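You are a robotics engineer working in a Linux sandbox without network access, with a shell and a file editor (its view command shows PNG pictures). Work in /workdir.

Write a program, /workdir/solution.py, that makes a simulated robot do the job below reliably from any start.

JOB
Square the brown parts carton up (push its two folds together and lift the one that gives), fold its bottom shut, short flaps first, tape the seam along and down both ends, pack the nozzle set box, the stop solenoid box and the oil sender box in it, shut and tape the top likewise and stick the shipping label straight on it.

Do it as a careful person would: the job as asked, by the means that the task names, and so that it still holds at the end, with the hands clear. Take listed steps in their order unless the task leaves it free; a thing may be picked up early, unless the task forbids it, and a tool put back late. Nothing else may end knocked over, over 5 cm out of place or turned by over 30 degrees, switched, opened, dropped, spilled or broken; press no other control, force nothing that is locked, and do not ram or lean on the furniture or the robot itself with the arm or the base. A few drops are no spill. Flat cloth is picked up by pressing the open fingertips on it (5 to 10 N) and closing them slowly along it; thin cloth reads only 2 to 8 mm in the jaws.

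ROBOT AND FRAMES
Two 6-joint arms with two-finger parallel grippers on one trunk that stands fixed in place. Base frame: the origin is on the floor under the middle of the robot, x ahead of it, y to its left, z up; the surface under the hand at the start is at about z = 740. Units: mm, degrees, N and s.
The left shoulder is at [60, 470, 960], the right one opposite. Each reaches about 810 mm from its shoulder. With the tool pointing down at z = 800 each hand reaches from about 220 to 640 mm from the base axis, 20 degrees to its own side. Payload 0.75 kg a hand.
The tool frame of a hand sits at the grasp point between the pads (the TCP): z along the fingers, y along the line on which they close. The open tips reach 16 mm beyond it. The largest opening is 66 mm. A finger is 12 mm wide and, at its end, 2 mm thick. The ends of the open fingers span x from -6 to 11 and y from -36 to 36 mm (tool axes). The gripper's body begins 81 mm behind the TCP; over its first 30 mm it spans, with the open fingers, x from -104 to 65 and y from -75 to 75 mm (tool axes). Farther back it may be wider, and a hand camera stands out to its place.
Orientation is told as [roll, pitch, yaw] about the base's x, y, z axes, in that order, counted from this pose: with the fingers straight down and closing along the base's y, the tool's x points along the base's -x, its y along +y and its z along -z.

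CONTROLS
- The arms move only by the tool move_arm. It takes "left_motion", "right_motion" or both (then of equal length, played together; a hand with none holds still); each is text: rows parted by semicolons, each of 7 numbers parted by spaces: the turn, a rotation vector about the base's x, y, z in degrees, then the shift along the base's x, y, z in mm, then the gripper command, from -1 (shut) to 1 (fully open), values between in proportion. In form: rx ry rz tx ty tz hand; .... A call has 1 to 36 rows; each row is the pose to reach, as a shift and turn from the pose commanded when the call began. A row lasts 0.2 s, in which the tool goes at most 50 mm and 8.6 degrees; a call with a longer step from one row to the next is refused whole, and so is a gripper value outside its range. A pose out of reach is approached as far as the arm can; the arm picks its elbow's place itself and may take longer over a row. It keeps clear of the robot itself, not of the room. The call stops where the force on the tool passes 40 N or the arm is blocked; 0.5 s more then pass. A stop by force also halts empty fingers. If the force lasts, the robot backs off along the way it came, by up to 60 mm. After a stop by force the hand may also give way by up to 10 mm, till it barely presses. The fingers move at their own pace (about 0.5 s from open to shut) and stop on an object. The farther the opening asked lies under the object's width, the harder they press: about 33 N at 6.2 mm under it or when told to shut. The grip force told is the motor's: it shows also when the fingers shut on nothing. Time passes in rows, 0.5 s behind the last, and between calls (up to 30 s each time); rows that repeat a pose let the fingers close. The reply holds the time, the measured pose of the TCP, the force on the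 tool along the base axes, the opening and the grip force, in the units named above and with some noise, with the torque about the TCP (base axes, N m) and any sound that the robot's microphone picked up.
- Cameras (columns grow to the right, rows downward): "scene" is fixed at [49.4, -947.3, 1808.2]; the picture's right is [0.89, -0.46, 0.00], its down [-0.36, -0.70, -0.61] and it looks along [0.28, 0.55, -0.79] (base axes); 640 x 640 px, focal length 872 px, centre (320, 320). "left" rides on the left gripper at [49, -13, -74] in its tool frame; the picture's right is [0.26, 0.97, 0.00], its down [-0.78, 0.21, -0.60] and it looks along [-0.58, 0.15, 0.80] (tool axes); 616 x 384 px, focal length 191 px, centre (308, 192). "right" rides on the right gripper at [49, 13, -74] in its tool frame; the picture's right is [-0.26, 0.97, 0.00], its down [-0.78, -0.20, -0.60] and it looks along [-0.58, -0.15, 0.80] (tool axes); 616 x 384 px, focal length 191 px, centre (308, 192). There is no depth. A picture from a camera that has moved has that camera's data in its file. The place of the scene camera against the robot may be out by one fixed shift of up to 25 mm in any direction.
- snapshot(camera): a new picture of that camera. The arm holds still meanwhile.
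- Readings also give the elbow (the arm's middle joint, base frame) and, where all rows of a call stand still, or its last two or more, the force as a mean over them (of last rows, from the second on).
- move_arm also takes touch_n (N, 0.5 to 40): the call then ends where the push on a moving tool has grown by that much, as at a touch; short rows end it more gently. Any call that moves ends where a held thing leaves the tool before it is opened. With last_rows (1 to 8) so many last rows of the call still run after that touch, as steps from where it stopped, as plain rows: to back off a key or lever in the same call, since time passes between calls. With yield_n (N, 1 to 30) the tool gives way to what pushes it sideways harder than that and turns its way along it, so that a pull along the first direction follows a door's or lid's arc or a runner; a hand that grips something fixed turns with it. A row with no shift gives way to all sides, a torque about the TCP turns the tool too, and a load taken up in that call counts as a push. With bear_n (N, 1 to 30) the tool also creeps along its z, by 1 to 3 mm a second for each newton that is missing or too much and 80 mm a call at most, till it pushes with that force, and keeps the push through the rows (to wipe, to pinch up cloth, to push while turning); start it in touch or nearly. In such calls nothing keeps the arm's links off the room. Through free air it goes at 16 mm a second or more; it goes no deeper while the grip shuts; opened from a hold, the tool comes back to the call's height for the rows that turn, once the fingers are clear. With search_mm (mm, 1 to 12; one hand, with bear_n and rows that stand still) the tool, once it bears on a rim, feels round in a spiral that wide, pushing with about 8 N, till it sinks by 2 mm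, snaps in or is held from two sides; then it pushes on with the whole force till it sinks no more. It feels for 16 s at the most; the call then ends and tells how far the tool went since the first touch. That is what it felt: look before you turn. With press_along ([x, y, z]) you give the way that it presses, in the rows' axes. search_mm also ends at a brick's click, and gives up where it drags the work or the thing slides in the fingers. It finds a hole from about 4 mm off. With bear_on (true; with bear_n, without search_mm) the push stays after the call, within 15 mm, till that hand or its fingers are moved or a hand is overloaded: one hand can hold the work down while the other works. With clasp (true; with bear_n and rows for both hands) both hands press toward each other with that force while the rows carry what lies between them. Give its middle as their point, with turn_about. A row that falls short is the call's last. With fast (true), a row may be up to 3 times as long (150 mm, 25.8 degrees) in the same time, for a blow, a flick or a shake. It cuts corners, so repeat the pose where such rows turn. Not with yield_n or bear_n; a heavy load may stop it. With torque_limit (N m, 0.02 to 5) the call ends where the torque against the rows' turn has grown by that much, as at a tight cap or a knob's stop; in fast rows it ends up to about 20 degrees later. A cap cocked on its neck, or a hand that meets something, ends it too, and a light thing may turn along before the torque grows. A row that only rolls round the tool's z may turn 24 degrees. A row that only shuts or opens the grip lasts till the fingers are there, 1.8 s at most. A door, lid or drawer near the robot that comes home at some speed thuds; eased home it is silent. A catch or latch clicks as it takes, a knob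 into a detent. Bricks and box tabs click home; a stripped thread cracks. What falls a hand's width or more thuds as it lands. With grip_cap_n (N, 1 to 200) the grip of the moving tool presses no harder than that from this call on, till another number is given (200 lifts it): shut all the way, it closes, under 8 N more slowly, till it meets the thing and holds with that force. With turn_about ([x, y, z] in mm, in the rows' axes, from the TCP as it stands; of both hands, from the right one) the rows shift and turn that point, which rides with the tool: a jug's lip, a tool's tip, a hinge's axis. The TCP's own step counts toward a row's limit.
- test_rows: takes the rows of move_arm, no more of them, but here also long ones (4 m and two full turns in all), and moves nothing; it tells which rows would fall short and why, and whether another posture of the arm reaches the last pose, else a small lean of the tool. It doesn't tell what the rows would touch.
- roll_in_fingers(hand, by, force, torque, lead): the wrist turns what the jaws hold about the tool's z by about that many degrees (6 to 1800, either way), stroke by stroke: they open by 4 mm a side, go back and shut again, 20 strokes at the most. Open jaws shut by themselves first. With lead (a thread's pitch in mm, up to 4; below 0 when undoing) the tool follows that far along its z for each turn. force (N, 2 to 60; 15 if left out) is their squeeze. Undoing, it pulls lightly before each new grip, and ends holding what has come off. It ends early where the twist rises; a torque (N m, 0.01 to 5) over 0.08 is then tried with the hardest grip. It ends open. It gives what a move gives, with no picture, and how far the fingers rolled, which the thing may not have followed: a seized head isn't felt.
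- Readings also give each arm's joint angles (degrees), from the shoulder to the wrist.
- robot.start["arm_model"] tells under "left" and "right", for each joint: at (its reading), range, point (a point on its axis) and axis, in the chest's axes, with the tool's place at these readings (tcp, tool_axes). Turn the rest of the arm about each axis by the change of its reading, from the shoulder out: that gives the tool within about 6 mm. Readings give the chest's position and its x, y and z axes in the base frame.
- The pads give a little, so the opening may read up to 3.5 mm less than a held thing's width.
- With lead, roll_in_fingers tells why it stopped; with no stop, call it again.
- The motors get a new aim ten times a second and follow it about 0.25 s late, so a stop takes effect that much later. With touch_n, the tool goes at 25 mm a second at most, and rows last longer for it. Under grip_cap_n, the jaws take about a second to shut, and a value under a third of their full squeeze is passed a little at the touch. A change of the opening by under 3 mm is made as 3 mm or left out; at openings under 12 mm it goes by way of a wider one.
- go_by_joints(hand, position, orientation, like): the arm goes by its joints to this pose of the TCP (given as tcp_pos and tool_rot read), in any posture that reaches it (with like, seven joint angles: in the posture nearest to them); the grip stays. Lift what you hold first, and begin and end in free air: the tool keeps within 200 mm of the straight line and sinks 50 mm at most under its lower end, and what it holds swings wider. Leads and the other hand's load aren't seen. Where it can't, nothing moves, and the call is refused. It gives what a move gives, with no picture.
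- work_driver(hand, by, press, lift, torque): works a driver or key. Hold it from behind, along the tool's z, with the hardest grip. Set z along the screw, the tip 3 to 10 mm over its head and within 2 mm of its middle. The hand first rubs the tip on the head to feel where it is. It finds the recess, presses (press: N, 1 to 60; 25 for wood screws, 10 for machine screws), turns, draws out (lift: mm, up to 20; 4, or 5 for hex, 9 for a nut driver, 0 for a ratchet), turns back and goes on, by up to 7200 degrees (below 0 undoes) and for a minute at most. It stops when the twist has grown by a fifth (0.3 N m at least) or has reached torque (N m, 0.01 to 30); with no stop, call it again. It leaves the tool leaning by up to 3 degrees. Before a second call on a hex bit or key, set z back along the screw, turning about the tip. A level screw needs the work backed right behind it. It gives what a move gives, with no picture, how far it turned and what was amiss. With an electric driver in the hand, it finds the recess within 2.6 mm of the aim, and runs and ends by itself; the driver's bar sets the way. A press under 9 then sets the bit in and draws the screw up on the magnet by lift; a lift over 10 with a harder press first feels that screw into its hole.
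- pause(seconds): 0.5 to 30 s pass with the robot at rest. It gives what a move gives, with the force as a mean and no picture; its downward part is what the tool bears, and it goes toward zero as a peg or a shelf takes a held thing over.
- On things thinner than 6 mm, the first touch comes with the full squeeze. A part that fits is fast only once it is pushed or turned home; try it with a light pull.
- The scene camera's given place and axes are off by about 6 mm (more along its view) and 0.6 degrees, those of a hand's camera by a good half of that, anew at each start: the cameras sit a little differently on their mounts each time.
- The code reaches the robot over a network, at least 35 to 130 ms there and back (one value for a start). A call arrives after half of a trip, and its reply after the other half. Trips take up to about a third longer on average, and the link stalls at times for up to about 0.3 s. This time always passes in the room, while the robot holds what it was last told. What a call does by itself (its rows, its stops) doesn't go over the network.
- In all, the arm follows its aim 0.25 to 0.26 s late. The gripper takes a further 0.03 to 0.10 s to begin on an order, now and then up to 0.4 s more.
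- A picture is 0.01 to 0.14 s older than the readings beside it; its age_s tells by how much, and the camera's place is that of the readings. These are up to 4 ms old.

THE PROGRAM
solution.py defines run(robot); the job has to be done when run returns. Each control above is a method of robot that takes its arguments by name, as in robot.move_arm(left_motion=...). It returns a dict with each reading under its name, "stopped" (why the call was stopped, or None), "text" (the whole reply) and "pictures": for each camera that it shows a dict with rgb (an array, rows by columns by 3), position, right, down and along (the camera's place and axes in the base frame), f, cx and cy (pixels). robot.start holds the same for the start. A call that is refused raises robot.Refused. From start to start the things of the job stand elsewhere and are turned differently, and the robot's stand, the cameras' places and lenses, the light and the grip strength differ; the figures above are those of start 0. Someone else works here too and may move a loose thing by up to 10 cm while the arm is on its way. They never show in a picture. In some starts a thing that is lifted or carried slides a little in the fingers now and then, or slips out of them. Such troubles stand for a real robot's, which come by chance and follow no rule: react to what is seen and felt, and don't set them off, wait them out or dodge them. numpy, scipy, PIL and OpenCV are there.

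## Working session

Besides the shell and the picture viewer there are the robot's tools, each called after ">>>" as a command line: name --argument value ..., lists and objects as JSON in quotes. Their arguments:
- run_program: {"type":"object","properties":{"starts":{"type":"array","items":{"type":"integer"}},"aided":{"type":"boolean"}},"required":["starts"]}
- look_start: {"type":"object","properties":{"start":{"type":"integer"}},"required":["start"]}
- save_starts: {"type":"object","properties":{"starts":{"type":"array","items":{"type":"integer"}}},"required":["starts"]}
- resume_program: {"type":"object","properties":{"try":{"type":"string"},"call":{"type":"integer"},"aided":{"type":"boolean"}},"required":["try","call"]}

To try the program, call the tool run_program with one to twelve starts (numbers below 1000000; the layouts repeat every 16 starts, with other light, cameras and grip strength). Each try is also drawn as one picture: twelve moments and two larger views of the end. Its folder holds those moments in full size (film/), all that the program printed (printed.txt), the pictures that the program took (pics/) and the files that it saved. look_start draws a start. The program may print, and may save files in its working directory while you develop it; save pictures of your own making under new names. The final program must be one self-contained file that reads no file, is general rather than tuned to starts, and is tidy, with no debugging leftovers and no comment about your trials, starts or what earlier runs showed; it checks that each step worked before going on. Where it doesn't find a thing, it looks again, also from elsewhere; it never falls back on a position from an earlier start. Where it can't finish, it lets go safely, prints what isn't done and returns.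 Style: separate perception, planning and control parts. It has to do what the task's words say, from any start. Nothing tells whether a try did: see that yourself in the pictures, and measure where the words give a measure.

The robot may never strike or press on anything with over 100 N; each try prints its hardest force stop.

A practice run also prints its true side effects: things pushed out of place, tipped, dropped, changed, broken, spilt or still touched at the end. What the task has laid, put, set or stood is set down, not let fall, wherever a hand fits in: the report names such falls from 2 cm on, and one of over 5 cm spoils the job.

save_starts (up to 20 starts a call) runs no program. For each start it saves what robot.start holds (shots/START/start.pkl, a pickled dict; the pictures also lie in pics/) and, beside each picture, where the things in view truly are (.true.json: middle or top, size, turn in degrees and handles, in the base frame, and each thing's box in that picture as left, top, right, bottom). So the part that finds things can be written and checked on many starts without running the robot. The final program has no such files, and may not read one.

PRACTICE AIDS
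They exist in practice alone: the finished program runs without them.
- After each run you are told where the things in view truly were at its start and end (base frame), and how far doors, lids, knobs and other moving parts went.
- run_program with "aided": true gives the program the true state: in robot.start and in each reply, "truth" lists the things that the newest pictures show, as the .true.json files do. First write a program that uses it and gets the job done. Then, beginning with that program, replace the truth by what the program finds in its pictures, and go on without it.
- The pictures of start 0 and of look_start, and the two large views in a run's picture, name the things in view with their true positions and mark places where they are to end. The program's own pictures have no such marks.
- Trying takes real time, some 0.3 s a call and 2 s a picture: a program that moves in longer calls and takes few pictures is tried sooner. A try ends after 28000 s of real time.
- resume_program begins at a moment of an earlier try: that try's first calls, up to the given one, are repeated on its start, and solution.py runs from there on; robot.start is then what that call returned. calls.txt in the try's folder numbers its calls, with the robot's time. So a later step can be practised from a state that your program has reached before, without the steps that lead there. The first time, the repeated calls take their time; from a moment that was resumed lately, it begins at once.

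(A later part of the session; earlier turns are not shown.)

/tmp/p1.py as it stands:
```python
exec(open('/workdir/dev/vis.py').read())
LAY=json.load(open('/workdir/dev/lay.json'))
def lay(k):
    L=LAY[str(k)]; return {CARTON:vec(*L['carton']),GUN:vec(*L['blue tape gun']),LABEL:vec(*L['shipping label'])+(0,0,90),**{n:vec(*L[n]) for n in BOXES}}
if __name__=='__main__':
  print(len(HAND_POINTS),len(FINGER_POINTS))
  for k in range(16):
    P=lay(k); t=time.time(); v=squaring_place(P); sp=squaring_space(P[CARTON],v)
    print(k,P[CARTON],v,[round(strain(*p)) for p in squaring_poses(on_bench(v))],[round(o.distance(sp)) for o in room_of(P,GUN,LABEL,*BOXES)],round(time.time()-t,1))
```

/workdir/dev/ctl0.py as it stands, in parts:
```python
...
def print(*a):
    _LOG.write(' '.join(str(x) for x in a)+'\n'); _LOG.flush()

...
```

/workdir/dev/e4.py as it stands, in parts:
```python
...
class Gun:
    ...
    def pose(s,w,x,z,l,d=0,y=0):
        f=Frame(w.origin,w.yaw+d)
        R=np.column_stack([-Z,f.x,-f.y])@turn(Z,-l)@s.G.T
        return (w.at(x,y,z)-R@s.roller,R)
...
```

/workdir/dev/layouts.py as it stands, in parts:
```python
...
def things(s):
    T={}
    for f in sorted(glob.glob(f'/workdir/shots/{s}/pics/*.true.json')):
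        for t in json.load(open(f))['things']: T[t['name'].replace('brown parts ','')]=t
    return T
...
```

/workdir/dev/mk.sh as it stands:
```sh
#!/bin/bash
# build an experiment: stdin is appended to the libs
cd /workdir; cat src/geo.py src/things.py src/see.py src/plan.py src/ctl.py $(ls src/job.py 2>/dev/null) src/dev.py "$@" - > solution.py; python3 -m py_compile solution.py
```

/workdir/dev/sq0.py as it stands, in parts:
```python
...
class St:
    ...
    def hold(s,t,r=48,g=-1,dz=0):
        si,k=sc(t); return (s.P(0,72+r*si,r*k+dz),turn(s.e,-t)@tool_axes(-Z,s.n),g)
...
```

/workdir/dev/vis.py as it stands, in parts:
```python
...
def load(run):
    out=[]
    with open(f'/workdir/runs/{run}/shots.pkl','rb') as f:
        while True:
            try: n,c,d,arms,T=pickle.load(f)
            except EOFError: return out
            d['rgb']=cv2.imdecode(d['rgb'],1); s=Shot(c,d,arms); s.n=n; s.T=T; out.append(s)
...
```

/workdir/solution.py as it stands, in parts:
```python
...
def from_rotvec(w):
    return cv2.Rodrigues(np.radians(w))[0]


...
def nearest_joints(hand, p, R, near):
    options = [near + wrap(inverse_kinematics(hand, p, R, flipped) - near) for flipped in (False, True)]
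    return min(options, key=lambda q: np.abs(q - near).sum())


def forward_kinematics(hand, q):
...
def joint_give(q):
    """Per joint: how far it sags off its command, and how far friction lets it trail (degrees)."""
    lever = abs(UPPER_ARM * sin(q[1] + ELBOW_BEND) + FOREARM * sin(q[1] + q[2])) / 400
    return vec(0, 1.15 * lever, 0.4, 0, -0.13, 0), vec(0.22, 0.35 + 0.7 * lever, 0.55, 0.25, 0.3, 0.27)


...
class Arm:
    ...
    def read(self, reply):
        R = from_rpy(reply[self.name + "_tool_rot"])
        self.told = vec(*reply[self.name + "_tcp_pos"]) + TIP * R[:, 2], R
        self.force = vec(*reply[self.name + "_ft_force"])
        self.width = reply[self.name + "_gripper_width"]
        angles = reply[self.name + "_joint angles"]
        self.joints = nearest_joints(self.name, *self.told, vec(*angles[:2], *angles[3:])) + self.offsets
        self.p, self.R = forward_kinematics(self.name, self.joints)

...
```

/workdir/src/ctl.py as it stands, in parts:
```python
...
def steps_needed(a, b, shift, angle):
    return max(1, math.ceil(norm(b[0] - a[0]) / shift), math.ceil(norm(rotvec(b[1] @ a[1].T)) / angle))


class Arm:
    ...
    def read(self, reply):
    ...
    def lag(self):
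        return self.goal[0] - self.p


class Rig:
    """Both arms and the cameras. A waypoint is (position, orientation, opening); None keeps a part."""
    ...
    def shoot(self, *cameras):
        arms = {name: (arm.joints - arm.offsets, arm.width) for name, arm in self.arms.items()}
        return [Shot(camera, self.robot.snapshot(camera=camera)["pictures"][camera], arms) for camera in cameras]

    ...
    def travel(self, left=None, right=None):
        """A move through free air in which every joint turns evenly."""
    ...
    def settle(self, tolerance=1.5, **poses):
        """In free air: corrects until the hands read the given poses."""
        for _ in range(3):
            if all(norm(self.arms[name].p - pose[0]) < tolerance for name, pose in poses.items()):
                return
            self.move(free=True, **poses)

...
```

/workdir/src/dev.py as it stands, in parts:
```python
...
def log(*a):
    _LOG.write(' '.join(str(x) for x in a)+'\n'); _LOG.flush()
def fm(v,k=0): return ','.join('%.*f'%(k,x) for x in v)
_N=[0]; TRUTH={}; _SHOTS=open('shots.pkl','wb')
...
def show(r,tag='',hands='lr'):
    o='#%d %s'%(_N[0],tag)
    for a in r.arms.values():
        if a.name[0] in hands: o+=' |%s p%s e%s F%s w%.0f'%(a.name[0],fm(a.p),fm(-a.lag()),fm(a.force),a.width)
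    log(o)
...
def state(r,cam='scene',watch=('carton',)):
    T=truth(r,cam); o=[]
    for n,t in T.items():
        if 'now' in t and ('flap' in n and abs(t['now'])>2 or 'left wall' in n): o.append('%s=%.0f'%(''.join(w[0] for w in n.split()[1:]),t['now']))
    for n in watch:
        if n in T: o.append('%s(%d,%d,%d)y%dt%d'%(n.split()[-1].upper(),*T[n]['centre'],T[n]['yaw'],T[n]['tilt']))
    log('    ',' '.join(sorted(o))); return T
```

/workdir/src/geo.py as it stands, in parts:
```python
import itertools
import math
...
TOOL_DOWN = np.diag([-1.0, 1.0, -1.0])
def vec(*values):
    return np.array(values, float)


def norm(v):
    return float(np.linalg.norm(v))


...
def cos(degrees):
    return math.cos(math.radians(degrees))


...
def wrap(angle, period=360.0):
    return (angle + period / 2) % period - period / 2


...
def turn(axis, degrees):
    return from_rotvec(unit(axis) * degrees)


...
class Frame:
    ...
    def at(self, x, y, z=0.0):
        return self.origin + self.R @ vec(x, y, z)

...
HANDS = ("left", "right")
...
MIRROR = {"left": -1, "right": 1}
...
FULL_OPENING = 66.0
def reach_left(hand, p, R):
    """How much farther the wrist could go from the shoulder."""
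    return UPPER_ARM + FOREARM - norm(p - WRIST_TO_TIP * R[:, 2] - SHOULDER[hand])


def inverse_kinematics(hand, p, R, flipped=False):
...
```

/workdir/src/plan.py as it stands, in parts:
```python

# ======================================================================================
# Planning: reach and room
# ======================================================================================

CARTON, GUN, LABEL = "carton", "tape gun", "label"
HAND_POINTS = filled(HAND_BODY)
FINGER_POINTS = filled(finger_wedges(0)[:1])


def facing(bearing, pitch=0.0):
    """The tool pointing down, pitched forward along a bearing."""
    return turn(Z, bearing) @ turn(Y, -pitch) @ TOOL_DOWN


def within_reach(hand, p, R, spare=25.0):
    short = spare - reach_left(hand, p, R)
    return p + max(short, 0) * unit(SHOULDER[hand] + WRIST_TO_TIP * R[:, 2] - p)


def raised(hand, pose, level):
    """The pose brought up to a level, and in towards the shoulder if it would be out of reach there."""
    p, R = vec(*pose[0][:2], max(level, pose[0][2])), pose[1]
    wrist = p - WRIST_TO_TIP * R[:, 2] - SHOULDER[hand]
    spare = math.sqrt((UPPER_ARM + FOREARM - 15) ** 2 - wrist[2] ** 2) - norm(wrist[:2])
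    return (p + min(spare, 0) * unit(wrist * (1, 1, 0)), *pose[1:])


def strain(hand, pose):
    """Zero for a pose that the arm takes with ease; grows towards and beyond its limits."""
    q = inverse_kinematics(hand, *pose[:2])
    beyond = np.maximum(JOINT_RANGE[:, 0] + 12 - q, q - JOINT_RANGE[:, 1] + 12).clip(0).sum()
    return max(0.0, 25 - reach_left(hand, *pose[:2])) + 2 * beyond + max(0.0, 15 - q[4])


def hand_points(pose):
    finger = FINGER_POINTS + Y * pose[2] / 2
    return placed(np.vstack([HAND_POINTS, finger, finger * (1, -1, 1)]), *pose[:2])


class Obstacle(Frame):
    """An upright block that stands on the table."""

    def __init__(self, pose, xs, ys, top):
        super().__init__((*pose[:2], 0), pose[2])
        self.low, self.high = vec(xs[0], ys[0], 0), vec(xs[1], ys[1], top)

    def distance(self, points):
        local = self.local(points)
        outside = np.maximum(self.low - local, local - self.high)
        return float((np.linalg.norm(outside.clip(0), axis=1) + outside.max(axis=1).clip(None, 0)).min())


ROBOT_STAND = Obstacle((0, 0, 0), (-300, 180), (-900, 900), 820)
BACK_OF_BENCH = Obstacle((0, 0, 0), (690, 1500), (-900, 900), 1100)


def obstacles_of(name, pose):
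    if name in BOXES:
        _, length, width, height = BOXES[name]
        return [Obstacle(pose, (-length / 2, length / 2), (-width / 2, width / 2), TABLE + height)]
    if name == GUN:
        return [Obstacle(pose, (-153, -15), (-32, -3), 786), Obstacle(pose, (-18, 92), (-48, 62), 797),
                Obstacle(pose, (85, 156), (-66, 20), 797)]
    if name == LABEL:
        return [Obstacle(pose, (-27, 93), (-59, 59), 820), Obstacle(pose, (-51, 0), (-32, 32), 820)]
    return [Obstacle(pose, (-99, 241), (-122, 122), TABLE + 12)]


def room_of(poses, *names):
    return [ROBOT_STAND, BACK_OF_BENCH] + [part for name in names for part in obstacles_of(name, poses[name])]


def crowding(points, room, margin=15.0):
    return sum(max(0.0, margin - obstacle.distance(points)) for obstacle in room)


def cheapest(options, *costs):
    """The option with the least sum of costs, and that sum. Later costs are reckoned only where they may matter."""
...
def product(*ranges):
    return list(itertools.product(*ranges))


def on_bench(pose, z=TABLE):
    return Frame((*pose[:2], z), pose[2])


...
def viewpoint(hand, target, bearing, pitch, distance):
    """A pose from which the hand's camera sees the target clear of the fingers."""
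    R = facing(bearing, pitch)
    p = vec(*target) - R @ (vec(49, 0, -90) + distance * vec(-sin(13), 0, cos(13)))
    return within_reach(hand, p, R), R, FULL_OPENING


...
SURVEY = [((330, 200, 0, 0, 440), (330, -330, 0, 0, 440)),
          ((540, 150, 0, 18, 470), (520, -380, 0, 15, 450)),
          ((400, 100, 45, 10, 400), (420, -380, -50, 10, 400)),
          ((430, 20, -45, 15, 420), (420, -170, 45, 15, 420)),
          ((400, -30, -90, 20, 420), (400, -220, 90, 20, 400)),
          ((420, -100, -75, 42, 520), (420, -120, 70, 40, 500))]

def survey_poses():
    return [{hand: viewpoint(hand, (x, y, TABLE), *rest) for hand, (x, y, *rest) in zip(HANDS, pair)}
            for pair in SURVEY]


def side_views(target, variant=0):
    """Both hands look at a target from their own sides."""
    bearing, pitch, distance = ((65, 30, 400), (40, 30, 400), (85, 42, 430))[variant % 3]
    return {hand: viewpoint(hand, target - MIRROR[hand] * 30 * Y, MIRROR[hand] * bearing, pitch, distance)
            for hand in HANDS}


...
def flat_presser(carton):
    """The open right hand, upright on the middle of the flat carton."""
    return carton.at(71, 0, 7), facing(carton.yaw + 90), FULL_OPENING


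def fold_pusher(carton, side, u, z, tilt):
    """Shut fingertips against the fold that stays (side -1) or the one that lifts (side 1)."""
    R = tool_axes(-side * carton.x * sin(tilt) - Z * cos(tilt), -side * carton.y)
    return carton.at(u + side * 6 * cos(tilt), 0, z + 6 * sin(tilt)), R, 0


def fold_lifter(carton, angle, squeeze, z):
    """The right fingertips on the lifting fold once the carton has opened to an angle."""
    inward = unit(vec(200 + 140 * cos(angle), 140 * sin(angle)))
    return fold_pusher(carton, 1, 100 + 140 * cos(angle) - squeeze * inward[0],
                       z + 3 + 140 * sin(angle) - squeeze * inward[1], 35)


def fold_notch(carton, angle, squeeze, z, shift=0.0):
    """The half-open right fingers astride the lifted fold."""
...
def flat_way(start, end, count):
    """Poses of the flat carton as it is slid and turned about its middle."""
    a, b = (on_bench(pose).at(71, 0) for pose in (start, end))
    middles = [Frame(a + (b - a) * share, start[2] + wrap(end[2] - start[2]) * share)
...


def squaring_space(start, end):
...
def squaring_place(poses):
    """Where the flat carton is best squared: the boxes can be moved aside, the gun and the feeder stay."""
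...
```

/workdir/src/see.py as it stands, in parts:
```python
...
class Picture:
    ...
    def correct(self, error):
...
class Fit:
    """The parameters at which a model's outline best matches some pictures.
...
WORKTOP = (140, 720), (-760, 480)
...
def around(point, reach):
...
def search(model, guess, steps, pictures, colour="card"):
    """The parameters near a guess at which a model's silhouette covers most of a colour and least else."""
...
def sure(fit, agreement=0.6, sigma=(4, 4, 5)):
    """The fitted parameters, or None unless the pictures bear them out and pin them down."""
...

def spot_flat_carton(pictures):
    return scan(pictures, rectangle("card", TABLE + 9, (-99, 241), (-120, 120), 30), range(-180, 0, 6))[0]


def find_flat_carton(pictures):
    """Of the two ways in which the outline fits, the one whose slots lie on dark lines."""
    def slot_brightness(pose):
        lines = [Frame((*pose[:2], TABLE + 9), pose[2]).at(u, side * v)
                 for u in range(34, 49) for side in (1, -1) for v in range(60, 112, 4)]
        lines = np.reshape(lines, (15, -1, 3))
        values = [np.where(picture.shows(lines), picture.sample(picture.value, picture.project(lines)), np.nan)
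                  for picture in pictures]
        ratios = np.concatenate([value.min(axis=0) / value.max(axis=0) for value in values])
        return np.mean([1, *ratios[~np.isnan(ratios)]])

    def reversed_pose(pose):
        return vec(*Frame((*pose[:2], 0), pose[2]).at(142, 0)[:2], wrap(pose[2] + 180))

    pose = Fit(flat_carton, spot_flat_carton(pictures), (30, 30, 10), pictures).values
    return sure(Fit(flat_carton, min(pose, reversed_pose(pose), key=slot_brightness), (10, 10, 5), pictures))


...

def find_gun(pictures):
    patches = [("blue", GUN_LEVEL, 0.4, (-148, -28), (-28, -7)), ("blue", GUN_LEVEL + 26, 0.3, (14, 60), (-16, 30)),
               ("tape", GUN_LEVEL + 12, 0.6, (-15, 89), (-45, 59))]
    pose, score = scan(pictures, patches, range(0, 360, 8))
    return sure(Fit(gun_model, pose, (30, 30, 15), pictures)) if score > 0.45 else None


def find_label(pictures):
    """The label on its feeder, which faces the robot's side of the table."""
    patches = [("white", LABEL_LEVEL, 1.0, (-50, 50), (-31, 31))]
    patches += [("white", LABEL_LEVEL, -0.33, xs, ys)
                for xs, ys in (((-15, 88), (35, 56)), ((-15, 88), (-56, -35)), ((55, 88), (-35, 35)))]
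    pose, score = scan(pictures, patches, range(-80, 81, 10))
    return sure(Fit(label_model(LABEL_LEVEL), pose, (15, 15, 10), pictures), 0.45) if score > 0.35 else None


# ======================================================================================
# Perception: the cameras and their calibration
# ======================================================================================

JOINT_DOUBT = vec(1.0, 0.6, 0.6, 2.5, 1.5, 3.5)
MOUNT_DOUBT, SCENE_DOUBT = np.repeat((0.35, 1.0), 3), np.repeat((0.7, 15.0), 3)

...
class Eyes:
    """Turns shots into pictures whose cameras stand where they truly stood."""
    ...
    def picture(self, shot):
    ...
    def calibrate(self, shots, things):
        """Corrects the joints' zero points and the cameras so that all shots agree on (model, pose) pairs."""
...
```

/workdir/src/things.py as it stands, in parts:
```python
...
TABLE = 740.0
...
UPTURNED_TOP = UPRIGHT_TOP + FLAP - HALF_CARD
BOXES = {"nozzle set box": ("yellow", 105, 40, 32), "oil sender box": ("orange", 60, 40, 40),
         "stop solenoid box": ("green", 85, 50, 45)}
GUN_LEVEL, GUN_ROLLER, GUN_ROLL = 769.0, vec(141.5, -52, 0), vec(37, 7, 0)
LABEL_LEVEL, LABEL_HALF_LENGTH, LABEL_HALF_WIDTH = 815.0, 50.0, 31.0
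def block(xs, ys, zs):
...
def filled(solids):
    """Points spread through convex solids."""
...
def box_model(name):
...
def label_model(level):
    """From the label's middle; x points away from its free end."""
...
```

```bash
cd /workdir; python3 - <<'EOF'
s=open('src/plan.py').read()
old=s[s.index('class Obstacle'):s.index('ROBOT_STAND')]
new='''class Obstacle(Frame):
    """An upright block that stands on the table, widened all round by a radius."""

    def __init__(self, pose, xs, ys, top, radius=0.0):
        super().__init__((*pose[:2], 0), pose[2])
        self.low, self.high, self.top, self.radius = vec(xs[0], ys[0]), vec(xs[1], ys[1]), top, radius

    def distance(self, points):
        local = self.local(points)
        aside = np.maximum(self.low - local[:, :2], local[:, :2] - self.high)
        aside = np.hypot(*aside.clip(0).T) + aside.max(axis=1).clip(None, 0) - self.radius
        above = local[:, 2] - self.top
        return float((np.hypot(aside.clip(0), above.clip(0)) + np.maximum(aside, above).clip(None, 0)).min())


'''
s=s.replace(old,new)
s=s.replace('''        return [Obstacle(pose, (-153, -15), (-32, -3), 786), Obstacle(pose, (-18, 92), (-48, 62), 797),
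                Obstacle(pose, (85, 156), (-66, 20), 797)]''','''        return [Obstacle(pose, (-153, -15), (-32, -3), 786), Obstacle(pose, (37, 37), (7, 7), 797, 55),
                Obstacle(pose, (70, 142), (-52, -30), 797, 14)]''')
s=s.replace('CARTON, GUN, LABEL = "carton", "tape gun", "label"\n','')
s=s.replace('''def survey_poses():
    return [{hand: viewpoint(hand, (x, y, TABLE), *rest) for hand, (x, y, *rest) in zip(HANDS, pair)}
            for pair in SURVEY]
''','''REST = {"left": (vec(300, 330, 1010), TOOL_DOWN, FULL_OPENING), "right": (vec(300, -400, 1010), TOOL_DOWN, FULL_OPENING)}


def survey_poses(variant=0):
    return [{hand: viewpoint(hand, (x + 25 * variant, y, TABLE), bearing, pitch, distance + 30 * variant)
             for hand, (x, y, bearing, pitch, distance) in zip(HANDS, pair)} for pair in SURVEY]
''')
s+='''

# ======================================================================================
# Planning: moving the boxes
# ======================================================================================

Hold = collections.namedtuple("Hold", "hand flip pitch roll offset")


def box_grip(name, pose, hold, back=0.0, lift=0.0, opening=FULL_OPENING):
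    """The hand astride a box, or `back` from there along the fingers."""
    height = BOXES[name][3]
    R = turn(Z, pose[2] + hold.flip) @ turn(X, hold.roll) @ facing(0, hold.pitch)
    along = hold.offset * cos(hold.flip)
    return on_bench(pose).at(along, 0, height - min(20, height / 2) + lift) - back * R[:, 2], R, opening


def box_points(name, pose, lift=0.0):
    return filled([box_model(name)(pose)[0][1]]) + lift * Z


def grip_cost(name, pose, hold, room):
    grip = box_grip(name, pose, hold)
    cost = strain(hold.hand, grip) + strain(hold.hand, box_grip(name, pose, hold, 70)) / 2
    if cost > 60:
        return 2 * cost
    points = hand_points(grip)
    return cost + 2 * crowding(points, room, 8) + 2 * max(0.0, TABLE + 4 - points[:, 2].min())


def holds_for(name, pose, room, count):
    """The best few ways to take a box, each with its cost."""
    length = BOXES[name][1]
    holds = [Hold(*values) for values in product(HANDS, (0, 180), range(-45, 46, 15), (0, -9, 9, -18, 18),
                                                 (0, -length / 5, length / 5))]
    holds = [hold for hold in holds if reach_left(hold.hand, *box_grip(name, pose, hold)[:2]) > 0]
    rated = [(0.15 * abs(hold.pitch) + 0.7 * abs(hold.roll) + 0.2 * abs(hold.offset)
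              + grip_cost(name, pose, hold, room), hold) for hold in holds]
    return [pair for hand in HANDS for flip in (0, 180)
            for pair in sorted(pair for pair in rated if pair[1][:2] == (hand, flip))[:count]]


def plan_carry(name, poses, room, spots, *spot_costs):
    """A hold and a spot for a box: what costs least of taking it, setting it down and having it there."""
    start, holds = poses[name], holds_for(name, poses[name], room, 2)
    spot_cost = functools.lru_cache(None)(lambda spot: sum(cost(spot) for cost in spot_costs)
                                          + 2 * crowding(box_points(name, spot), room, 22))
    (_, hold), spot = cheapest(product(holds, spots),
                               lambda o: o[0][0] + 0.02 * norm(start[:2] - o[1][:2]) + 0.02 * abs(wrap(start[2] - o[1][2])),
                               lambda o: spot_cost(o[1]),
                               lambda o: grip_cost(name, o[1], o[0][1]._replace(roll=0), room))[0]
    return hold, vec(*spot)


def carrying_way(name, start, end, hold, room):
    """Hand poses from the lift to above the spot, as low as the room allows."""
    first, last = box_grip(name, start, hold._replace(roll=0)), box_grip(name, end, hold._replace(roll=0))
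    twist = np.diff([MIRROR[hold.hand] * (q[0] - q[5]) for q in
                     (inverse_kinematics(hold.hand, *pose[:2]) for pose in (first, last))])[0]
    change = vec(*(end - start)[:2], twist + wrap(end[2] - start[2] - twist))
    places = [start + change * share for share in np.linspace(0, 1, 9)]
    for lift in (22, 65, 100, 205):
        way = [box_grip(name, place, hold._replace(roll=0), lift=lift, opening=0) for place in places]
        points = [box_points(name, place, lift) for place in places] + [hand_points(pose) for pose in way]
        if all(obstacle.distance(np.vstack(points)) > 8 for obstacle in room[2:]):
            break
    return [raised(hold.hand, pose, 0) for pose in way]


def work_space(station):
    """Points over the part of the table that the standing carton and the boxes' way into it take up."""
    return filled([block((240, 490), (station[1] - 215, station[1] + 135), (TABLE, TABLE + 40))])


def parking_spots():
    return product(range(280, 581, 30), range(-120, 301, 30), range(-180, 180, 45))


def parking_cost(name, space):
    def cost(spot):
        box, top = obstacles_of(name, spot)[0], vec(*spot[:2], TABLE + 20)
        return 4 * max(0.0, 15 - box.distance(space)) + 0.3 * max(0.0, 25 - reach_left("left", top, TOOL_DOWN))
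    return cost


def work_station(poses):
    return vec(355, -60)
'''
open('src/plan.py','w').write(s)
s=open('src/things.py').read()
s=s.replace('BOXES = {','CARTON, GUN, LABEL = "carton", "tape gun", "label"\nBOXES = {')
open('src/things.py','w').write(s)
s=open('src/geo.py').read()
s=s.replace('import itertools','import collections\nimport functools\nimport itertools')
open('src/geo.py','w').write(s)
s=open('src/see.py').read()
s=s.replace('def spot_flat_carton(pictures):','def spot_flat_carton(pictures, area=WORKTOP):').replace('30), range(-180, 0, 6))[0]','30), range(-180, 0, 6), area)[0]')
s=s.replace('def find_flat_carton(pictures):','def find_flat_carton(pictures, area=WORKTOP):').replace('Fit(flat_carton, spot_flat_carton(pictures),','Fit(flat_carton, spot_flat_carton(pictures, area),')
s=s.replace('def find_gun(pictures):','def find_gun(pictures, area=WORKTOP):').replace('range(0, 360, 8))','range(0, 360, 8), area)').replace('("tape", GUN_LEVEL + 12, 0.6','("card", GUN_LEVEL + 12, 0.4')
s=s.replace('def find_label(pictures):','def find_label(pictures, area=WORKTOP):').replace('range(-80, 81, 10))','range(-80, 81, 10), area)')
s=s.replace('''if score > 0.35 else None

''','''if score > 0.35 else None


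FINDERS = {CARTON: find_flat_carton, GUN: find_gun, LABEL: find_label,
           **{name: functools.partial(find_box, name) for name in BOXES}}
MODELS = {CARTON: flat_carton, GUN: gun_model, LABEL: label_model(LABEL_LEVEL),
          **{name: box_model(name) for name in BOXES}}

''')
open('src/see.py','w').write(s)
EOF
cat > /tmp/p3.py <<'EOF'
__name__='x'
exec(open('/tmp/p1.py').read())
for k in range(16):
    P=lay(k); t=time.time(); v=squaring_place(P); sp=np.vstack([squaring_space(P[CARTON],v),work_space((355,max(-130,min(-40,v[1]))))])
    o=[k,v]
    for n in BOXES:
        if obstacles_of(n,P[n])[0].distance(sp)<12:
            room=room_of(P,*[m for m in P if m!=n])
            h,spot=plan_carry(n,P,room,parking_spots(),parking_cost(n,sp))
            w=carrying_way(n,P[n],spot,h,room)
            o+=[n[:3],P[n],h.hand[0],*h[1:4],round(h.offset),spot,'c%d/%d/%d'%(grip_cost(n,P[n],h,room),grip_cost(n,spot,h._replace(roll=0),room),parking_cost(n,sp)(spot)),'z%d'%w[0][0][2],'s%d'%max(strain(h.hand,p) for p in w),'|']; P[n]=spot
    print(*o,round(time.time()-t,1))
EOF
python3 /tmp/p3.py
```

```text
0 [ 385. -160.  -90.] noz [282.  13. -82.] l 0 0 0 0 [280.  90. -90.] c0/0/0 z778 s0 | sto [376.   9. -95.] l 0 0 0 0 [ 400.   60. -135.] c0/0/0 z787 s0 | 2.5
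1 [400. -88. -90.] 0.0
2 [385. -64. -98.] sto [ 317.  104. -113.] l 0 0 0 0 [ 340.  120. -135.] c0/0/0 z787 s0 | 1.2
3 [400.  20. -98.] 0.6
4 [ 385. -112. -106.] 2.3
5 [370.   8. -90.] noz [ 345.  104. -179.] l 0 0 0 0 [ 280.  150. -180.] c0/0/0 z778 s0 | 4.4
6 [385. -88. -90.] sto [433.  67. 175.] l 0 0 0 0 [ 340.  240. -180.] c0/0/0 z865 s0 | 2.8
7 [400.  20. -66.] oil [ 450.  103. -131.] l 0 0 0 0 [ 310.  240. -135.] c0/0/0 z825 s0 | sto [ 309.  153. -165.] l 0 -15 0 0 [ 580.  120. -180.] c0/6/13 z787 s4 | 7.3
8 [ 385. -136.  -98.] 0.8
9 [415. -64. -90.] oil [416.  75. -97.] l 0 0 0 0 [460. 300. -90.] c0/0/0 z782 s0 | 4.4
10 [ 400. -112.  -66.] sto [366.   9. 155.] l 180 0 0 0 [370. 210. 135.] c0/0/0 z830 s0 | 4.6
11 [ 400. -148.  -90.] noz [367.  68. 111.] l 180 0 0 0 [370.  90.  90.] c0/0/0 z778 s0 | 0.4
12 [ 370. -148.  -90.] sto [ 358.   10. -140.] l 0 0 0 0 [ 430.  240. -135.] c0/0/0 z865 s0 | 5.4
13 [370.  -4. -58.] oil [401. 122.  15.] l 0 0 0 0 [280. 180.   0.] c0/0/0 z782 s0 | 5.7
14 [ 400. -136.  -90.] noz [ 360.  -23. -163.] l 0 -15 0 0 [ 310.  180. -135.] c0/0/0 z856 s0 | sto [532.  26. -20.] l 180 -30 0 -17 [580. 240. -45.] c1/0/0 z865 s14 | 3.5
15 [ 385. -184.  -82.] noz [376.   8. 160.] l 0 0 0 0 [ 370.   60. -180.] c0/0/0 z778 s0 | sto [ 298. -121.  -98.] l 0 30 0 0 [460. 150. -90.] c0/0/0 z830 s0 | 4.6
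```

```bash
cd /workdir; cat > src/job.py <<'EOF'


# ======================================================================================
# The job
# ======================================================================================

CLEAR_LEVEL = 960.0


class Unfinished(Exception):
    pass


class Worker:
    """Looking and getting about, which every step of the job needs."""

    def __init__(self, robot):
        self.rig = Rig(robot)
        self.left, self.right = self.rig.left, self.rig.right
        self.eyes, self.poses = None, {}

    def pictures(self, *cameras):
        return [self.eyes.picture(shot) for shot in self.rig.shoot(*cameras)]

    def rise(self, *hands):
        low = {hand: raised(hand, self.rig.arms[hand].goal, CLEAR_LEVEL) for hand in hands
               if self.rig.arms[hand].goal[0][2] < CLEAR_LEVEL - 5}
        if low:
            self.rig.move(free=True, **low)

    def hop(self, **poses):
        """Up, across and down to the given poses. A hand that is not named goes to its rest."""
        poses = {**REST, **poses}
        moving = {hand: pose for hand, pose in poses.items()
                  if steps_needed(self.rig.arms[hand].goal, pose, 8, 3) > 1 or pose is not REST[hand]}
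        for _ in range(2):
            self.rise(*moving)
            if not moving or self.rig.travel(**{hand: raised(hand, pose, CLEAR_LEVEL) for hand, pose in moving.items()}):
                break
        low = {hand: pose for hand, pose in moving.items() if pose[0][2] < CLEAR_LEVEL}
        if low and not self.rig.move(free=True, **low):
            raise Unfinished("something is in the way of the hands")

    def look(self, target, finder):
        """Looks at a place from more and more sides till the finder gives something."""
        pictures = []
        for variant in range(3):
            self.hop(**side_views(vec(*target), variant))
            pictures += self.pictures(*HANDS, "scene")
            found = finder(pictures)
            if found is not None:
                return found
        return None

    def overview(self, variant):
        shots = []
        for i, poses in enumerate(survey_poses(variant)):
            self.hop(**poses)
            shots += self.rig.shoot(*HANDS, *["scene"] * (i % 4 == 0))
        return shots

    def locate(self, name):
        """Finds a thing on the table near where it was last seen, else anywhere."""
        last = self.poses[name]
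        pose = self.look((*last[:2], TABLE), lambda pictures: FINDERS[name](pictures, around(last, 180)))
        for variant in range(2):
            if pose is None:
                pose = FINDERS[name]([self.eyes.picture(shot) for shot in self.overview(variant)])
        if pose is None:
            raise Unfinished(f"the {name} is nowhere to be seen")
        self.poses[name] = pose

    def still_there(self, name, hand, tolerance):
        """Looks from where the hand hovers, and takes the thing's pose from that if it has hardly changed."""
        last = self.poses[name]
        fit = Fit(MODELS[name], last, (8, 8, 5), self.pictures(hand, "scene"))
        pose = sure(fit)
        if pose is None or norm((pose - last)[:2]) > tolerance or abs(pose[2] - last[2]) > 12:
            return False
        self.poses[name] = pose
        return True

    def survey(self):
        """Finds everything, and calibrates the arms and cameras on it."""
        for variant in range(3):
            shots = self.overview(variant)
            self.eyes = Eyes(shots)
            self.eyes.calibrate(shots, [(flat_carton, spot_flat_carton([self.eyes.picture(shot) for shot in shots]))])
            pictures = [self.eyes.picture(shot) for shot in shots]
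            found = {name: finder(pictures) for name, finder in FINDERS.items()}
            found = {name: pose for name, pose in found.items() if pose is not None}
            if CARTON in found:
                fit = self.eyes.calibrate(shots, [(MODELS[name], pose) for name, pose in found.items()])
                self.poses.update(zip(found, fit.values.reshape(-1, 3)))
                if len(self.poses) == len(FINDERS) and fit.agreement > 0.75:
                    for hand, arm in self.rig.arms.items():
                        arm.correct(self.eyes.offsets[hand])
                    return
        raise Unfinished("not found: " + ", ".join(name for name in FINDERS if name not in self.poses))

    def room(self, but=()):
        return room_of(self.poses, *(name for name in self.poses if name not in but))


class Job(Worker):

    # ---- boxes

    def take_box(self, name, hold):
        """False if the box isn't where it was thought to be, or isn't caught."""
        hand, arm = hold.hand, self.rig.arms[hold.hand]
        self.hop(**{hand: raised(hand, box_grip(name, self.poses[name], hold, 85), 0)})
        if not self.still_there(name, hand, 15):
            return False
        pose = self.poses[name]
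        self.rig.settle(**{hand: box_grip(name, pose, hold, 35)})
        self.rig.move(step=12, **{hand: box_grip(name, pose, hold)})
        if norm(arm.lag()) < 9:
            self.rig.move(dwell=3, **{hand: (None, None, 0)})
            if self.holds_box(name, hand):
                return True
        self.rig.move(dwell=2, **{hand: (None, None, FULL_OPENING)})
        self.rig.move(free=True, **{hand: box_grip(name, pose, hold, 60)})
        return False

    def holds_box(self, name, hand):
        return -6 < self.rig.arms[hand].width - BOXES[name][2] < 4

    def carry_box(self, name, spots, *spot_costs):
        for _ in range(4):
            room = self.room(but=[name])
            hold, spot = plan_carry(name, self.poses, room, spots, *spot_costs)
            hand, level = hold.hand, hold._replace(roll=0)
            if self.take_box(name, hold):
                self.rig.move(step=25, free=True, **{hand: carrying_way(name, self.poses[name], spot, hold, room)})
                if self.holds_box(name, hand):
                    self.rig.move(step=15, **{hand: box_grip(name, spot, level, lift=10, opening=0)})
                    self.rig.move(step=5, **{hand: box_grip(name, spot, level, lift=-4, opening=0)})
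                    self.rig.move(dwell=2, **{hand: box_grip(name, spot, level, lift=-1)})
                    self.rig.move(step=20, free=True, **{hand: raised(hand, box_grip(name, spot, level, 85), 0)})
                    self.poses[name] = spot
                    if self.still_there(name, hand, 15):
                        return
            self.locate(name)
        raise Unfinished(f"the {name} can't be moved")

    def clear_space(self, space):
        for name in BOXES:
            if obstacles_of(name, self.poses[name])[0].distance(space) < 10:
                self.carry_box(name, parking_spots(), parking_cost(name, space))

    # ---- squaring

    def slide_flat_carton(self):
        """Makes room, and slides the flat carton to where both hands can get at its folds."""
        self.station = work_station(self.poses)
        place = squaring_place(self.poses)
        for _ in range(5):
            self.clear_space(np.vstack([squaring_space(self.poses[CARTON], place), work_space(self.station)]))
            start = self.poses[CARTON]
            if norm((start - place)[:2]) < 12 and abs(start[2] - place[2]) < 4:
                return
            p, R, opening = flat_presser(on_bench(start))
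            self.hop(right=(p + 130 * Z, R, opening))
            if self.still_there(CARTON, "right", 25):
                way = [flat_presser(on_bench(pose)) for pose in (self.poses[CARTON], *flat_way(self.poses[CARTON], place, 6))]
                self.rig.move(right=(way[0][0] + 15 * Z, way[0][1]))
                self.rig.move(right=(way[0][0] - 9 * Z, way[0][1]), step=5)
                self.rig.move(right=[(p - 9 * Z, R) for p, R, _ in way], step=15, swing=4, dwell=2)
                self.rig.move(right=(self.right.p + 15 * Z, self.right.R), step=10, free=True)
                self.poses[CARTON] = place
            self.locate(CARTON)
        raise Unfinished("the flat carton doesn't slide to its place")

    def push_folds(self, carton):
        """Pushes the folds together and lifts the one that gives. Returns the table's level as felt."""
        def stay(u, z, tilt=18):
            return fold_pusher(carton, -1, u, z, tilt)

        def lift(u, z):
            return fold_pusher(carton, 1, u, z, 35)

        move = self.rig.move
        move(left=stay(-113, 15), right=lift(253, 15), free=True)
        move(left=stay(-113, -8), right=lift(253, -8), step=5, dwell=1)
        low, level = self.left.p[2] - stay(0, 0)[0][2], self.right.p[2] - lift(0, 0)[0][2]
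        move(left=[stay(-100, low - 3), stay(-94, low - 4)], right=[lift(240, level - 4), lift(226, level - 4)], step=5)
        move(right=[fold_lifter(carton, angle, squeeze, level) for angle, squeeze in
                    ((6, 20), (11, 20), (15, 20), (22, 14), (30, 14), (40, 10), (50, 10))], step=8)
        move(left=stay(-98, low - 3, 22), right=[fold_lifter(carton, angle, 8, level - 10) for angle in (60, 70, 80)], step=10)
        move(right=[fold_lifter(carton, angle, 6, level - 10) for angle in (65, 50, 40)]
             + [fold_lifter(carton, 38, -25, level)], step=15, free=True)
        return level

    def overbend(self, carton, level, angle):
        """The card springs back, so the lifted fold is led well past square."""
        move = self.rig.move
        move(right=fold_notch(carton, angle, 0, level, 35), free=True)
        move(right=[fold_notch(carton, a, 4, level) for a in np.linspace(angle, 88, 5)], step=10)
        move(right=fold_notch(carton, 88, 12, level), step=4)
        p, R = self.left.goal
        move(left=[(p + carton.x * -10 + 25 * Z, R), raised("left", (p - carton.x * 50, R), CLEAR_LEVEL)], free=True)
        self.dbg("left off")
        for a in (100, 115, 130):
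            move(right=fold_notch(carton, a, 12, level), step=8); self.dbg(a)
        for a in (145, 160, 172):
            move(right=fold_notch(carton, a, 12, level, 142 * (cos(130) - cos(a))), step=8); self.dbg(a)
        move(right=[fold_notch(carton, a, 0, level, 142 * (cos(130) - cos(a))) for a in (150, 130)]
             + [fold_notch(carton, 110, 0, level), fold_notch(carton, 100, -50, level)], step=10, free=True)
        self.dbg("released")

    def square_carton(self):
        carton = on_bench(self.poses[CARTON])
        self.hop(left=fold_pusher(carton, -1, -113, 70, 18), right=fold_pusher(carton, 1, 253, 70, 35))
        level = self.push_folds(carton)
        self.dbg("pushed")
        self.overbend(carton, level, 36)
        guess = vec(*self.poses[CARTON], 90)
        self.tube = self.look(carton.at(0, 0, 70), lambda pictures: find_tube(pictures, guess))
        log("tube", self.tube)

    def steps(self):
        return [("find the things", self.survey), ("make room", self.slide_flat_carton),
                ("square the carton", self.square_carton)]
EOF
python3 - <<'EOF'
s=open('/workdir/src/see.py').read()
s=s.replace('''FINDERS = {''','''def find_tube(pictures, guess):
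    """The opened carton that lies on the table: its pose and the angle to which it is open."""
    start = search(lying_carton, guess, (30, 30, 12, 14), pictures)
    return sure(Fit(lying_carton, start, (15, 15, 8, 10), pictures))


FINDERS = {''')
open('/workdir/src/see.py','w').write(s)
s=open('/workdir/src/dev.py').read()
s+='''
def _dbg(s,tag='',cam='scene'):
    show(s.rig,tag); state(s.rig,cam)
Worker.dbg=_dbg
def _wrap(cls,name,after=None):
    f=getattr(cls,name)
    def g(s,*a,**k):
        r=f(s,*a,**k); log('#%d'%_N[0],name,*[x for x in a if isinstance(x,(str,Hold))],'->',r,after(s,*a) if after else ''); return r
    setattr(cls,name,g)
TN={CARTON:'carton',GUN:'blue tape gun',LABEL:'shipping label'}
def perr(s,name,*a):
    t=TRUTH.get(TN.get(name,name)); p=s.poses.get(name)
    if t is None or p is None: return str(p)
    return '%s err %s,%.0f'%(fm(p),fm(p[:2]-t['centre'][:2]),wrap(p[2]-t['yaw']-90*(name==LABEL),180))
_wrap(Worker,'locate',perr); _wrap(Worker,'still_there',perr)
_wrap(Worker,'survey',lambda s:' | '.join(n[:3]+' '+perr(s,n) for n in s.poses))
_wrap(Job,'take_box',lambda s,n,h:'w%.0f'%s.rig.arms[h.hand].width)
def drive(robot,resume=None,last=99,hook=None):
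    import traceback
    job=Job(robot); first=0
    if resume:
        run,first=resume; d=pickle.load(open('/workdir/runs/%s/ck%d.pkl'%(run,first),'rb'))
        _N[0]=d.pop('_N'); job.__dict__.update(d); job.rig.robot=robot; job.rig.reply=robot.start
    if hook: hook(job)
    steps=job.steps()
    for i in range(first,len(steps)+1):
        job.rig.robot=None; rep=job.rig.reply; job.rig.reply=None
        pickle.dump({**job.__dict__,'_N':_N[0]},open('ck%d.pkl'%i,'wb')); job.rig.robot=robot; job.rig.reply=rep
        log('== ck%d @%d t=%s'%(i,_N[0],rep.get('t')),steps[i][0] if i<len(steps) else 'END')
        if i>last or i==len(steps): break
        try: steps[i][1]()
        except Unfinished as e: log('UNFINISHED',e); break
        except Exception: log(traceback.format_exc()[-900:]); break
    return job
'''
open('/workdir/src/dev.py','w').write(s)
EOF
dev/mk.sh <<'EOF'
def run(robot): drive(robot)
EOF
```

```text
(no output)
```

>>> run_program --starts '[2,0]' --aided true

```text
start 2: the program crashed; ended at 0 s after 0 calls; force stops 0; side effects: none; picture: runs/073_start2/film.png
truly, at the start (base frame, mm): brown parts carton middle [390.0, -63.0, 742.0], turned -94.0 degrees; nozzle set box middle [224.0, 260.0, 756.0], turned 66.0 degrees; brown parts carton inside top [346.0, -60.0, 813.0], turned -94.0 degrees; stop solenoid box middle [317.0, 104.0, 762.0], turned -113.0 degrees; oil sender box middle [335.0, 281.0, 760.0], turned -20.0 degrees; shipping label middle [449.0, 228.0, 815.0], turned -58.0 degrees; label feeder middle [477.0, 245.0, 777.0], turned -58.0 degrees; brown parts carton left bottom flap middle [310.0, -28.0, 748.0], turned to 0.0 degrees (shut 90.0, open 0.0); brown parts carton front bottom flap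 middle [304.0, -57.0, 742.0], turned to 0.0 degrees (shut 90.0, open 0.0); brown parts carton back bottom flap middle [294.0, -197.0, 751.0], turned to 0.0 degrees (shut 90.0, open 0.0); brown parts carton left wall middle [393.0, -33.0, 748.0], turned to 2.0 degrees (shut 90.0, open 0.0); brown parts carton back wall middle [381.0, -203.0, 751.0], turned to 178.0 degrees (shut 90.0, open 0.0); brown parts carton left top flap middle [475.0, -39.0, 748.0], turned to 0.0 degrees (shut 90.0, open 0.0); brown parts carton front top flap middle [477.0, -70.0, 742.0], turned to 0.0 degrees (shut 90.0, open 0.0); brown parts carton back top flap middle [467.0, -209.0, 751.0], turned to 0.0 degrees (shut 90.0, open 0.0)
truly, at the end (base frame, mm): brown parts carton middle [390.0, -63.0, 742.0], turned -94.0 degrees; nozzle set box middle [224.0, 260.0, 756.0], turned 66.0 degrees; brown parts carton inside top [346.0, -60.0, 813.0], turned -94.0 degrees; stop solenoid box middle [317.0, 104.0, 762.0], turned -113.0 degrees; oil sender box middle [335.0, 281.0, 760.0], turned -20.0 degrees; shipping label middle [449.0, 228.0, 815.0], turned -58.0 degrees; label feeder middle [477.0, 245.0, 777.0], turned -58.0 degrees; brown parts carton left bottom flap middle [310.0, -28.0, 748.0], turned to 0.0 degrees (shut 90.0, open 0.0); brown parts carton front bottom flap middle [304.0, -57.0, 742.0], turned to 0.0 degrees (shut 90.0, open 0.0); brown parts carton back bottom flap middle [294.0, -197.0, 751.0], turned to 0.0 degrees (shut 90.0, open 0.0); brown parts carton left wall middle [393.0, -33.0, 748.0], turned to 2.0 degrees (shut 90.0, open 0.0); brown parts carton back wall middle [381.0, -203.0, 751.0], turned to 178.0 degrees (shut 90.0, open 0.0); brown parts carton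 left top flap middle [475.0, -39.0, 748.0], turned to 0.0 degrees (shut 90.0, open 0.0); brown parts carton front top flap middle [477.0, -70.0, 742.0], turned to 0.0 degrees (shut 90.0, open 0.0); brown parts carton back top flap middle [467.0, -209.0, 751.0], turned to 0.0 degrees (shut 90.0, open 0.0)
truly, parts that move: brown parts carton left bottom flap turns from 90 (shut) to 0 (open) degrees: 0 at the start, 0 to 0 on the way, 0 at the end; brown parts carton front bottom flap turns from 90 (shut) to 0 (open) degrees: 0 at the start, 0 to 0 on the way, 0 at the end; brown parts carton back bottom flap turns from 90 (shut) to 0 (open) degrees: 0 at the start, 0 to 0 on the way, 0 at the end; brown parts carton left wall turns from 90 (shut) to 0 (open) degrees: 2 at the start, 2 to 2 on the way, 2 at the end; brown parts carton back wall turns from 90 (shut) to 0 (open) degrees: 178 at the start, 178 to 178 on the way, 178 at the end; brown parts carton left top flap turns from 90 (shut) to 0 (open) degrees: 0 at the start, 0 to 0 on the way, 0 at the end; brown parts carton front top flap turns from 90 (shut) to 0 (open) degrees: 0 at the start, 0 to 0 on the way, 0 at the end; brown parts carton back top flap turns from 90 (shut) to 0 (open) degrees: 0 at the start, 0 to 0 on the way, 0 at the end
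Traceback (most recent call last):
  File "solution.py", line 1503, in run
    def run(robot): drive(robot)
                    ~~~~~^^^^^^^
  File "solution.py", line 1496, in drive
    pickle.dump({**job.__dict__,'_N':_N[0]},open('ck%d.pkl'%i,'wb')); job.rig.robot=robot; job.rig.reply=rep
    ~~~~~~~~~~~^^^^^^^^^^^^^^^^^^^^^^^^^^^^^^^^^^^^^^^^^^^^^^^^^^^^^
_pickle.PicklingError: Can't pickle <class '<run_path>.Rig'>: import of module '<run_path>' failed

start 0: the program crashed; ended at 0 s after 0 calls; force stops 0; side effects: none; picture: runs/073_start0/film.png
truly, at the start (base frame, mm): brown parts carton middle [366.0, -256.0, 742.0], turned -79.0 degrees; nozzle set box middle [282.0, 13.0, 756.0], turned -82.0 degrees; brown parts carton inside top [322.0, -265.0, 813.0], turned -79.0 degrees; stop solenoid box middle [376.0, 9.0, 762.0], turned -95.0 degrees; oil sender box middle [370.0, 155.0, 760.0], turned -25.0 degrees; shipping label middle [541.0, 13.0, 815.0], turned -116.0 degrees; brown parts carton back wall middle [392.0, -394.0, 751.0], turned to 178.0 degrees (shut 90.0, open 0.0); brown parts carton back top flap middle [477.0, -378.0, 751.0], turned to 0.0 degrees (shut 90.0, open 0.0); brown parts carton right top flap middle [478.0, -408.0, 744.0], turned to -0.0 degrees (shut 90.0, open 0.0); brown parts carton right wall middle [397.0, -424.0, 744.0], turned to 2.0 degrees (shut 90.0, open 0.0); brown parts carton back bottom flap middle [307.0, -410.0, 751.0], turned to 0.0 degrees (shut 90.0, open 0.0); brown parts carton right bottom flap middle [316.0, -439.0, 744.0], turned to -0.0 degrees (shut 90.0, open 0.0); brown parts carton front top flap middle [451.0, -240.0, 742.0], turned to 0.0 degrees (shut 90.0, open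 0.0); blue tape gun middle [451.0, -584.0, 769.0], turned -2.0 degrees; brown parts carton left top flap middle [441.0, -211.0, 748.0], turned to 0.0 degrees (shut 90.0, open 0.0); brown parts carton left wall middle [360.0, -227.0, 748.0], turned to 2.0 degrees (shut 90.0, open 0.0)
truly, at the end (base frame, mm): brown parts carton middle [366.0, -256.0, 742.0], turned -79.0 degrees; nozzle set box middle [282.0, 13.0, 756.0], turned -82.0 degrees; brown parts carton inside top [322.0, -265.0, 813.0], turned -79.0 degrees; stop solenoid box middle [376.0, 9.0, 762.0], turned -95.0 degrees; oil sender box middle [370.0, 155.0, 760.0], turned -25.0 degrees; shipping label middle [541.0, 13.0, 815.0], turned -116.0 degrees; brown parts carton back wall middle [392.0, -394.0, 751.0], turned to 178.0 degrees (shut 90.0, open 0.0); brown parts carton back top flap middle [477.0, -378.0, 751.0], turned to 0.0 degrees (shut 90.0, open 0.0); brown parts carton right top flap middle [478.0, -408.0, 744.0], turned to -0.0 degrees (shut 90.0, open 0.0); brown parts carton right wall middle [397.0, -424.0, 744.0], turned to 2.0 degrees (shut 90.0, open 0.0); brown parts carton back bottom flap middle [307.0, -410.0, 751.0], turned to 0.0 degrees (shut 90.0, open 0.0); brown parts carton right bottom flap middle [316.0, -439.0, 744.0], turned to -0.0 degrees (shut 90.0, open 0.0); brown parts carton front top flap middle [451.0, -240.0, 742.0], turned to 0.0 degrees (shut 90.0, open 0.0); blue tape gun middle [451.0, -584.0, 769.0], turned -2.0 degrees; brown parts carton left top flap middle [441.0, -211.0, 748.0], turned to 0.0 degrees (shut 90.0, open 0.0); brown parts carton left wall middle [360.0, -227.0, 748.0], turned to 2.0 degrees (shut 90.0, open 0.0)
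truly, parts that move: brown parts carton back wall turns from 90 (shut) to 0 (open) degrees: 178 at the start, 178 to 178 on the way, 178 at the end; brown parts carton back top flap turns from 90 (shut) to 0 (open) degrees: 0 at the start, 0 to 0 on the way, 0 at the end; brown parts carton right top flap turns from 90 (shut) to 0 (open) degrees: -0 at the start, -0 to -0 on the way, -0 at the end; brown parts carton right wall turns from 90 (shut) to 0 (open) degrees: 2 at the start, 2 to 2 on the way, 2 at the end; brown parts carton back bottom flap turns from 90 (shut) to 0 (open) degrees: 0 at the start, 0 to 0 on the way, 0 at the end; brown parts carton right bottom flap turns from 90 (shut) to 0 (open) degrees: -0 at the start, -0 to -0 on the way, -0 at the end; brown parts carton front top flap turns from 90 (shut) to 0 (open) degrees: 0 at the start, 0 to 0 on the way, 0 at the end; brown parts carton left top flap turns from 90 (shut) to 0 (open) degrees: 0 at the start, 0 to 0 on the way, 0 at the end
Traceback (most recent call last):
  File "solution.py", line 1503, in run
    def run(robot): drive(robot)
                    ~~~~~^^^^^^^
  File "solution.py", line 1496, in drive
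    pickle.dump({**job.__dict__,'_N':_N[0]},open('ck%d.pkl'%i,'wb')); job.rig.robot=robot; job.rig.reply=rep
    ~~~~~~~~~~~^^^^^^^^^^^^^^^^^^^^^^^^^^^^^^^^^^^^^^^^^^^^^^^^^^^^^
_pickle.PicklingError: Can't pickle <class '<run_path>.Rig'>: import of module '<run_path>' failed
```

```bash
cd /workdir; python3 - <<'EOF'
s=open('src/dev.py').read()
s=s.replace('''def drive(robot''','''import sys, types
_M=sys.modules['sol']=types.ModuleType('sol')
for _k,_c in list(globals().items()):
    if isinstance(_c,type) and _c.__module__==__name__: _c.__module__='sol'; setattr(_M,_k,_c)
def drive(robot''')
open('src/dev.py','w').write(s)
EOF
cat > dev/fake.py <<'EOF'
"""Kinematic dry run of solution.py with perception stubbed: catches crashes and poses out of range."""
import sys,os,json,tempfile,numpy as np
os.chdir(tempfile.mkdtemp())
src=open('/workdir/solution.py').read(); G={'__name__':'solx'}; exec(compile(src,'solution.py','exec'),G); globals().update({k:v for k,v in G.items() if not k.startswith('__')})
LAY=json.load(open('/workdir/dev/lay.json'))
def lay(k):
    L=LAY[str(k)]; return {CARTON:vec(*L['carton']),GUN:vec(*L['blue tape gun']),LABEL:vec(*L['shipping label'])+(0,0,90),**{n:vec(*L[n]) for n in BOXES}}
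class Fake:
    class Refused(Exception): pass
    def __init__(s):
        s.c={'left':(vec(354,17,1027),TOOL_DOWN),'right':(vec(435,-392,988),TOOL_DOWN)}; s.w={'left':66,'right':66}; s.t=0; s.q={h:inverse_kinematics(h,s.c[h][0]+16*s.c[h][1][:,2],s.c[h][1]) for h in HANDS}; s.start=s.rep()
    def rep(s):
        r={'stopped':None,'text':'','t':round(s.t),'pictures':{}}
        for h in HANDS:
            q=s.q[h]+joint_give(s.q[h])[0]; p,R=forward_kinematics(h,q)
            r.update({h+'_tcp_pos':p-16*R[:,2],h+'_tool_rot':Rotation.from_matrix(R@TOOL_DOWN).as_euler('xyz',degrees=True),h+'_ft_force':[0,0,0],h+'_gripper_width':s.w[h],h+'_joint angles':[*q[:2],0,*q[2:]]})
        return r
    def move_arm(s,left_motion=None,right_motion=None,**o):
        for h,m in (('left',left_motion),('right',right_motion)):
            if not m: continue
            rows=np.array([[float(x) for x in r.split()] for r in m.split(';')]); p0,R0=s.c[h]; assert len(rows)<=36
            for r in rows:
                s.c[h]=p0+r[3:6],from_rotvec(r[:3])@R0; s.q[h]=nearest_joints(h,s.c[h][0]+16*s.c[h][1][:,2],s.c[h][1],s.q[h])
            s.w[h]=(rows[-1,6]+1)*33
        s.t+=0.2*len(rows)+.5; return s.rep()
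    def pause(s,seconds): return s.rep()
exec(open('/workdir/dev/stubs.py').read())
for k in [int(a) for a in sys.argv[1:]] or range(16):
    LAYOUT=k; G['_LOG']=open('log.txt','w'); G['_N'][0]=0; drive(Fake())
    L=open('log.txt').read().split('\n'); bad=[l.strip() for l in L if not l.startswith(('==','#','tube','carton')) and l.strip()]
    print(k,[l for l in L if l.startswith('==')][-1],*bad,sep=' | ' if len(bad)<7 else '\n')
EOF
cat > dev/stubs.py <<'EOF'
def _survey(s): s.poses=lay(LAYOUT)
Worker.survey=_survey
Worker.still_there=lambda s,*a:True
Worker.dbg=lambda s,*a,**k:None
Worker.pictures=lambda s,*c:[]
Job.holds_box=lambda s,*a:True
_loc=Worker.locate
Worker.locate=lambda s,n:s.hop(**side_views(vec(*s.poses[n][:2],TABLE)))
G['find_tube']=lambda p,g:g
EOF
dev/mk.sh <<'EOF'
def run(robot): drive(robot)
EOF
python3 dev/fake.py
```

```text
0 | == ck3 @55 t=94 END | IKWARN#0 left [ 58.  46.  27.   0. 108.  50.] 6
1 | == ck3 @42 t=72 END
2 | == ck3 @42 t=75 END
3 | == ck3 @29 t=58 END
4 | == ck3 @42 t=79 END
5 | == ck3 @42 t=77 END
6 | == ck3 @42 t=80 END
7 | == ck3 @55 t=95 END
8 | == ck3 @42 t=73 END
9 | == ck3 @42 t=76 END
10 | == ck3 @42 t=74 END
11 | == ck3 @42 t=71 END
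12 | == ck3 @42 t=77 END
13 | == ck3 @42 t=73 END
14 | == ck3 @42 t=74 END
15 | == ck3 @55 t=96 END
```

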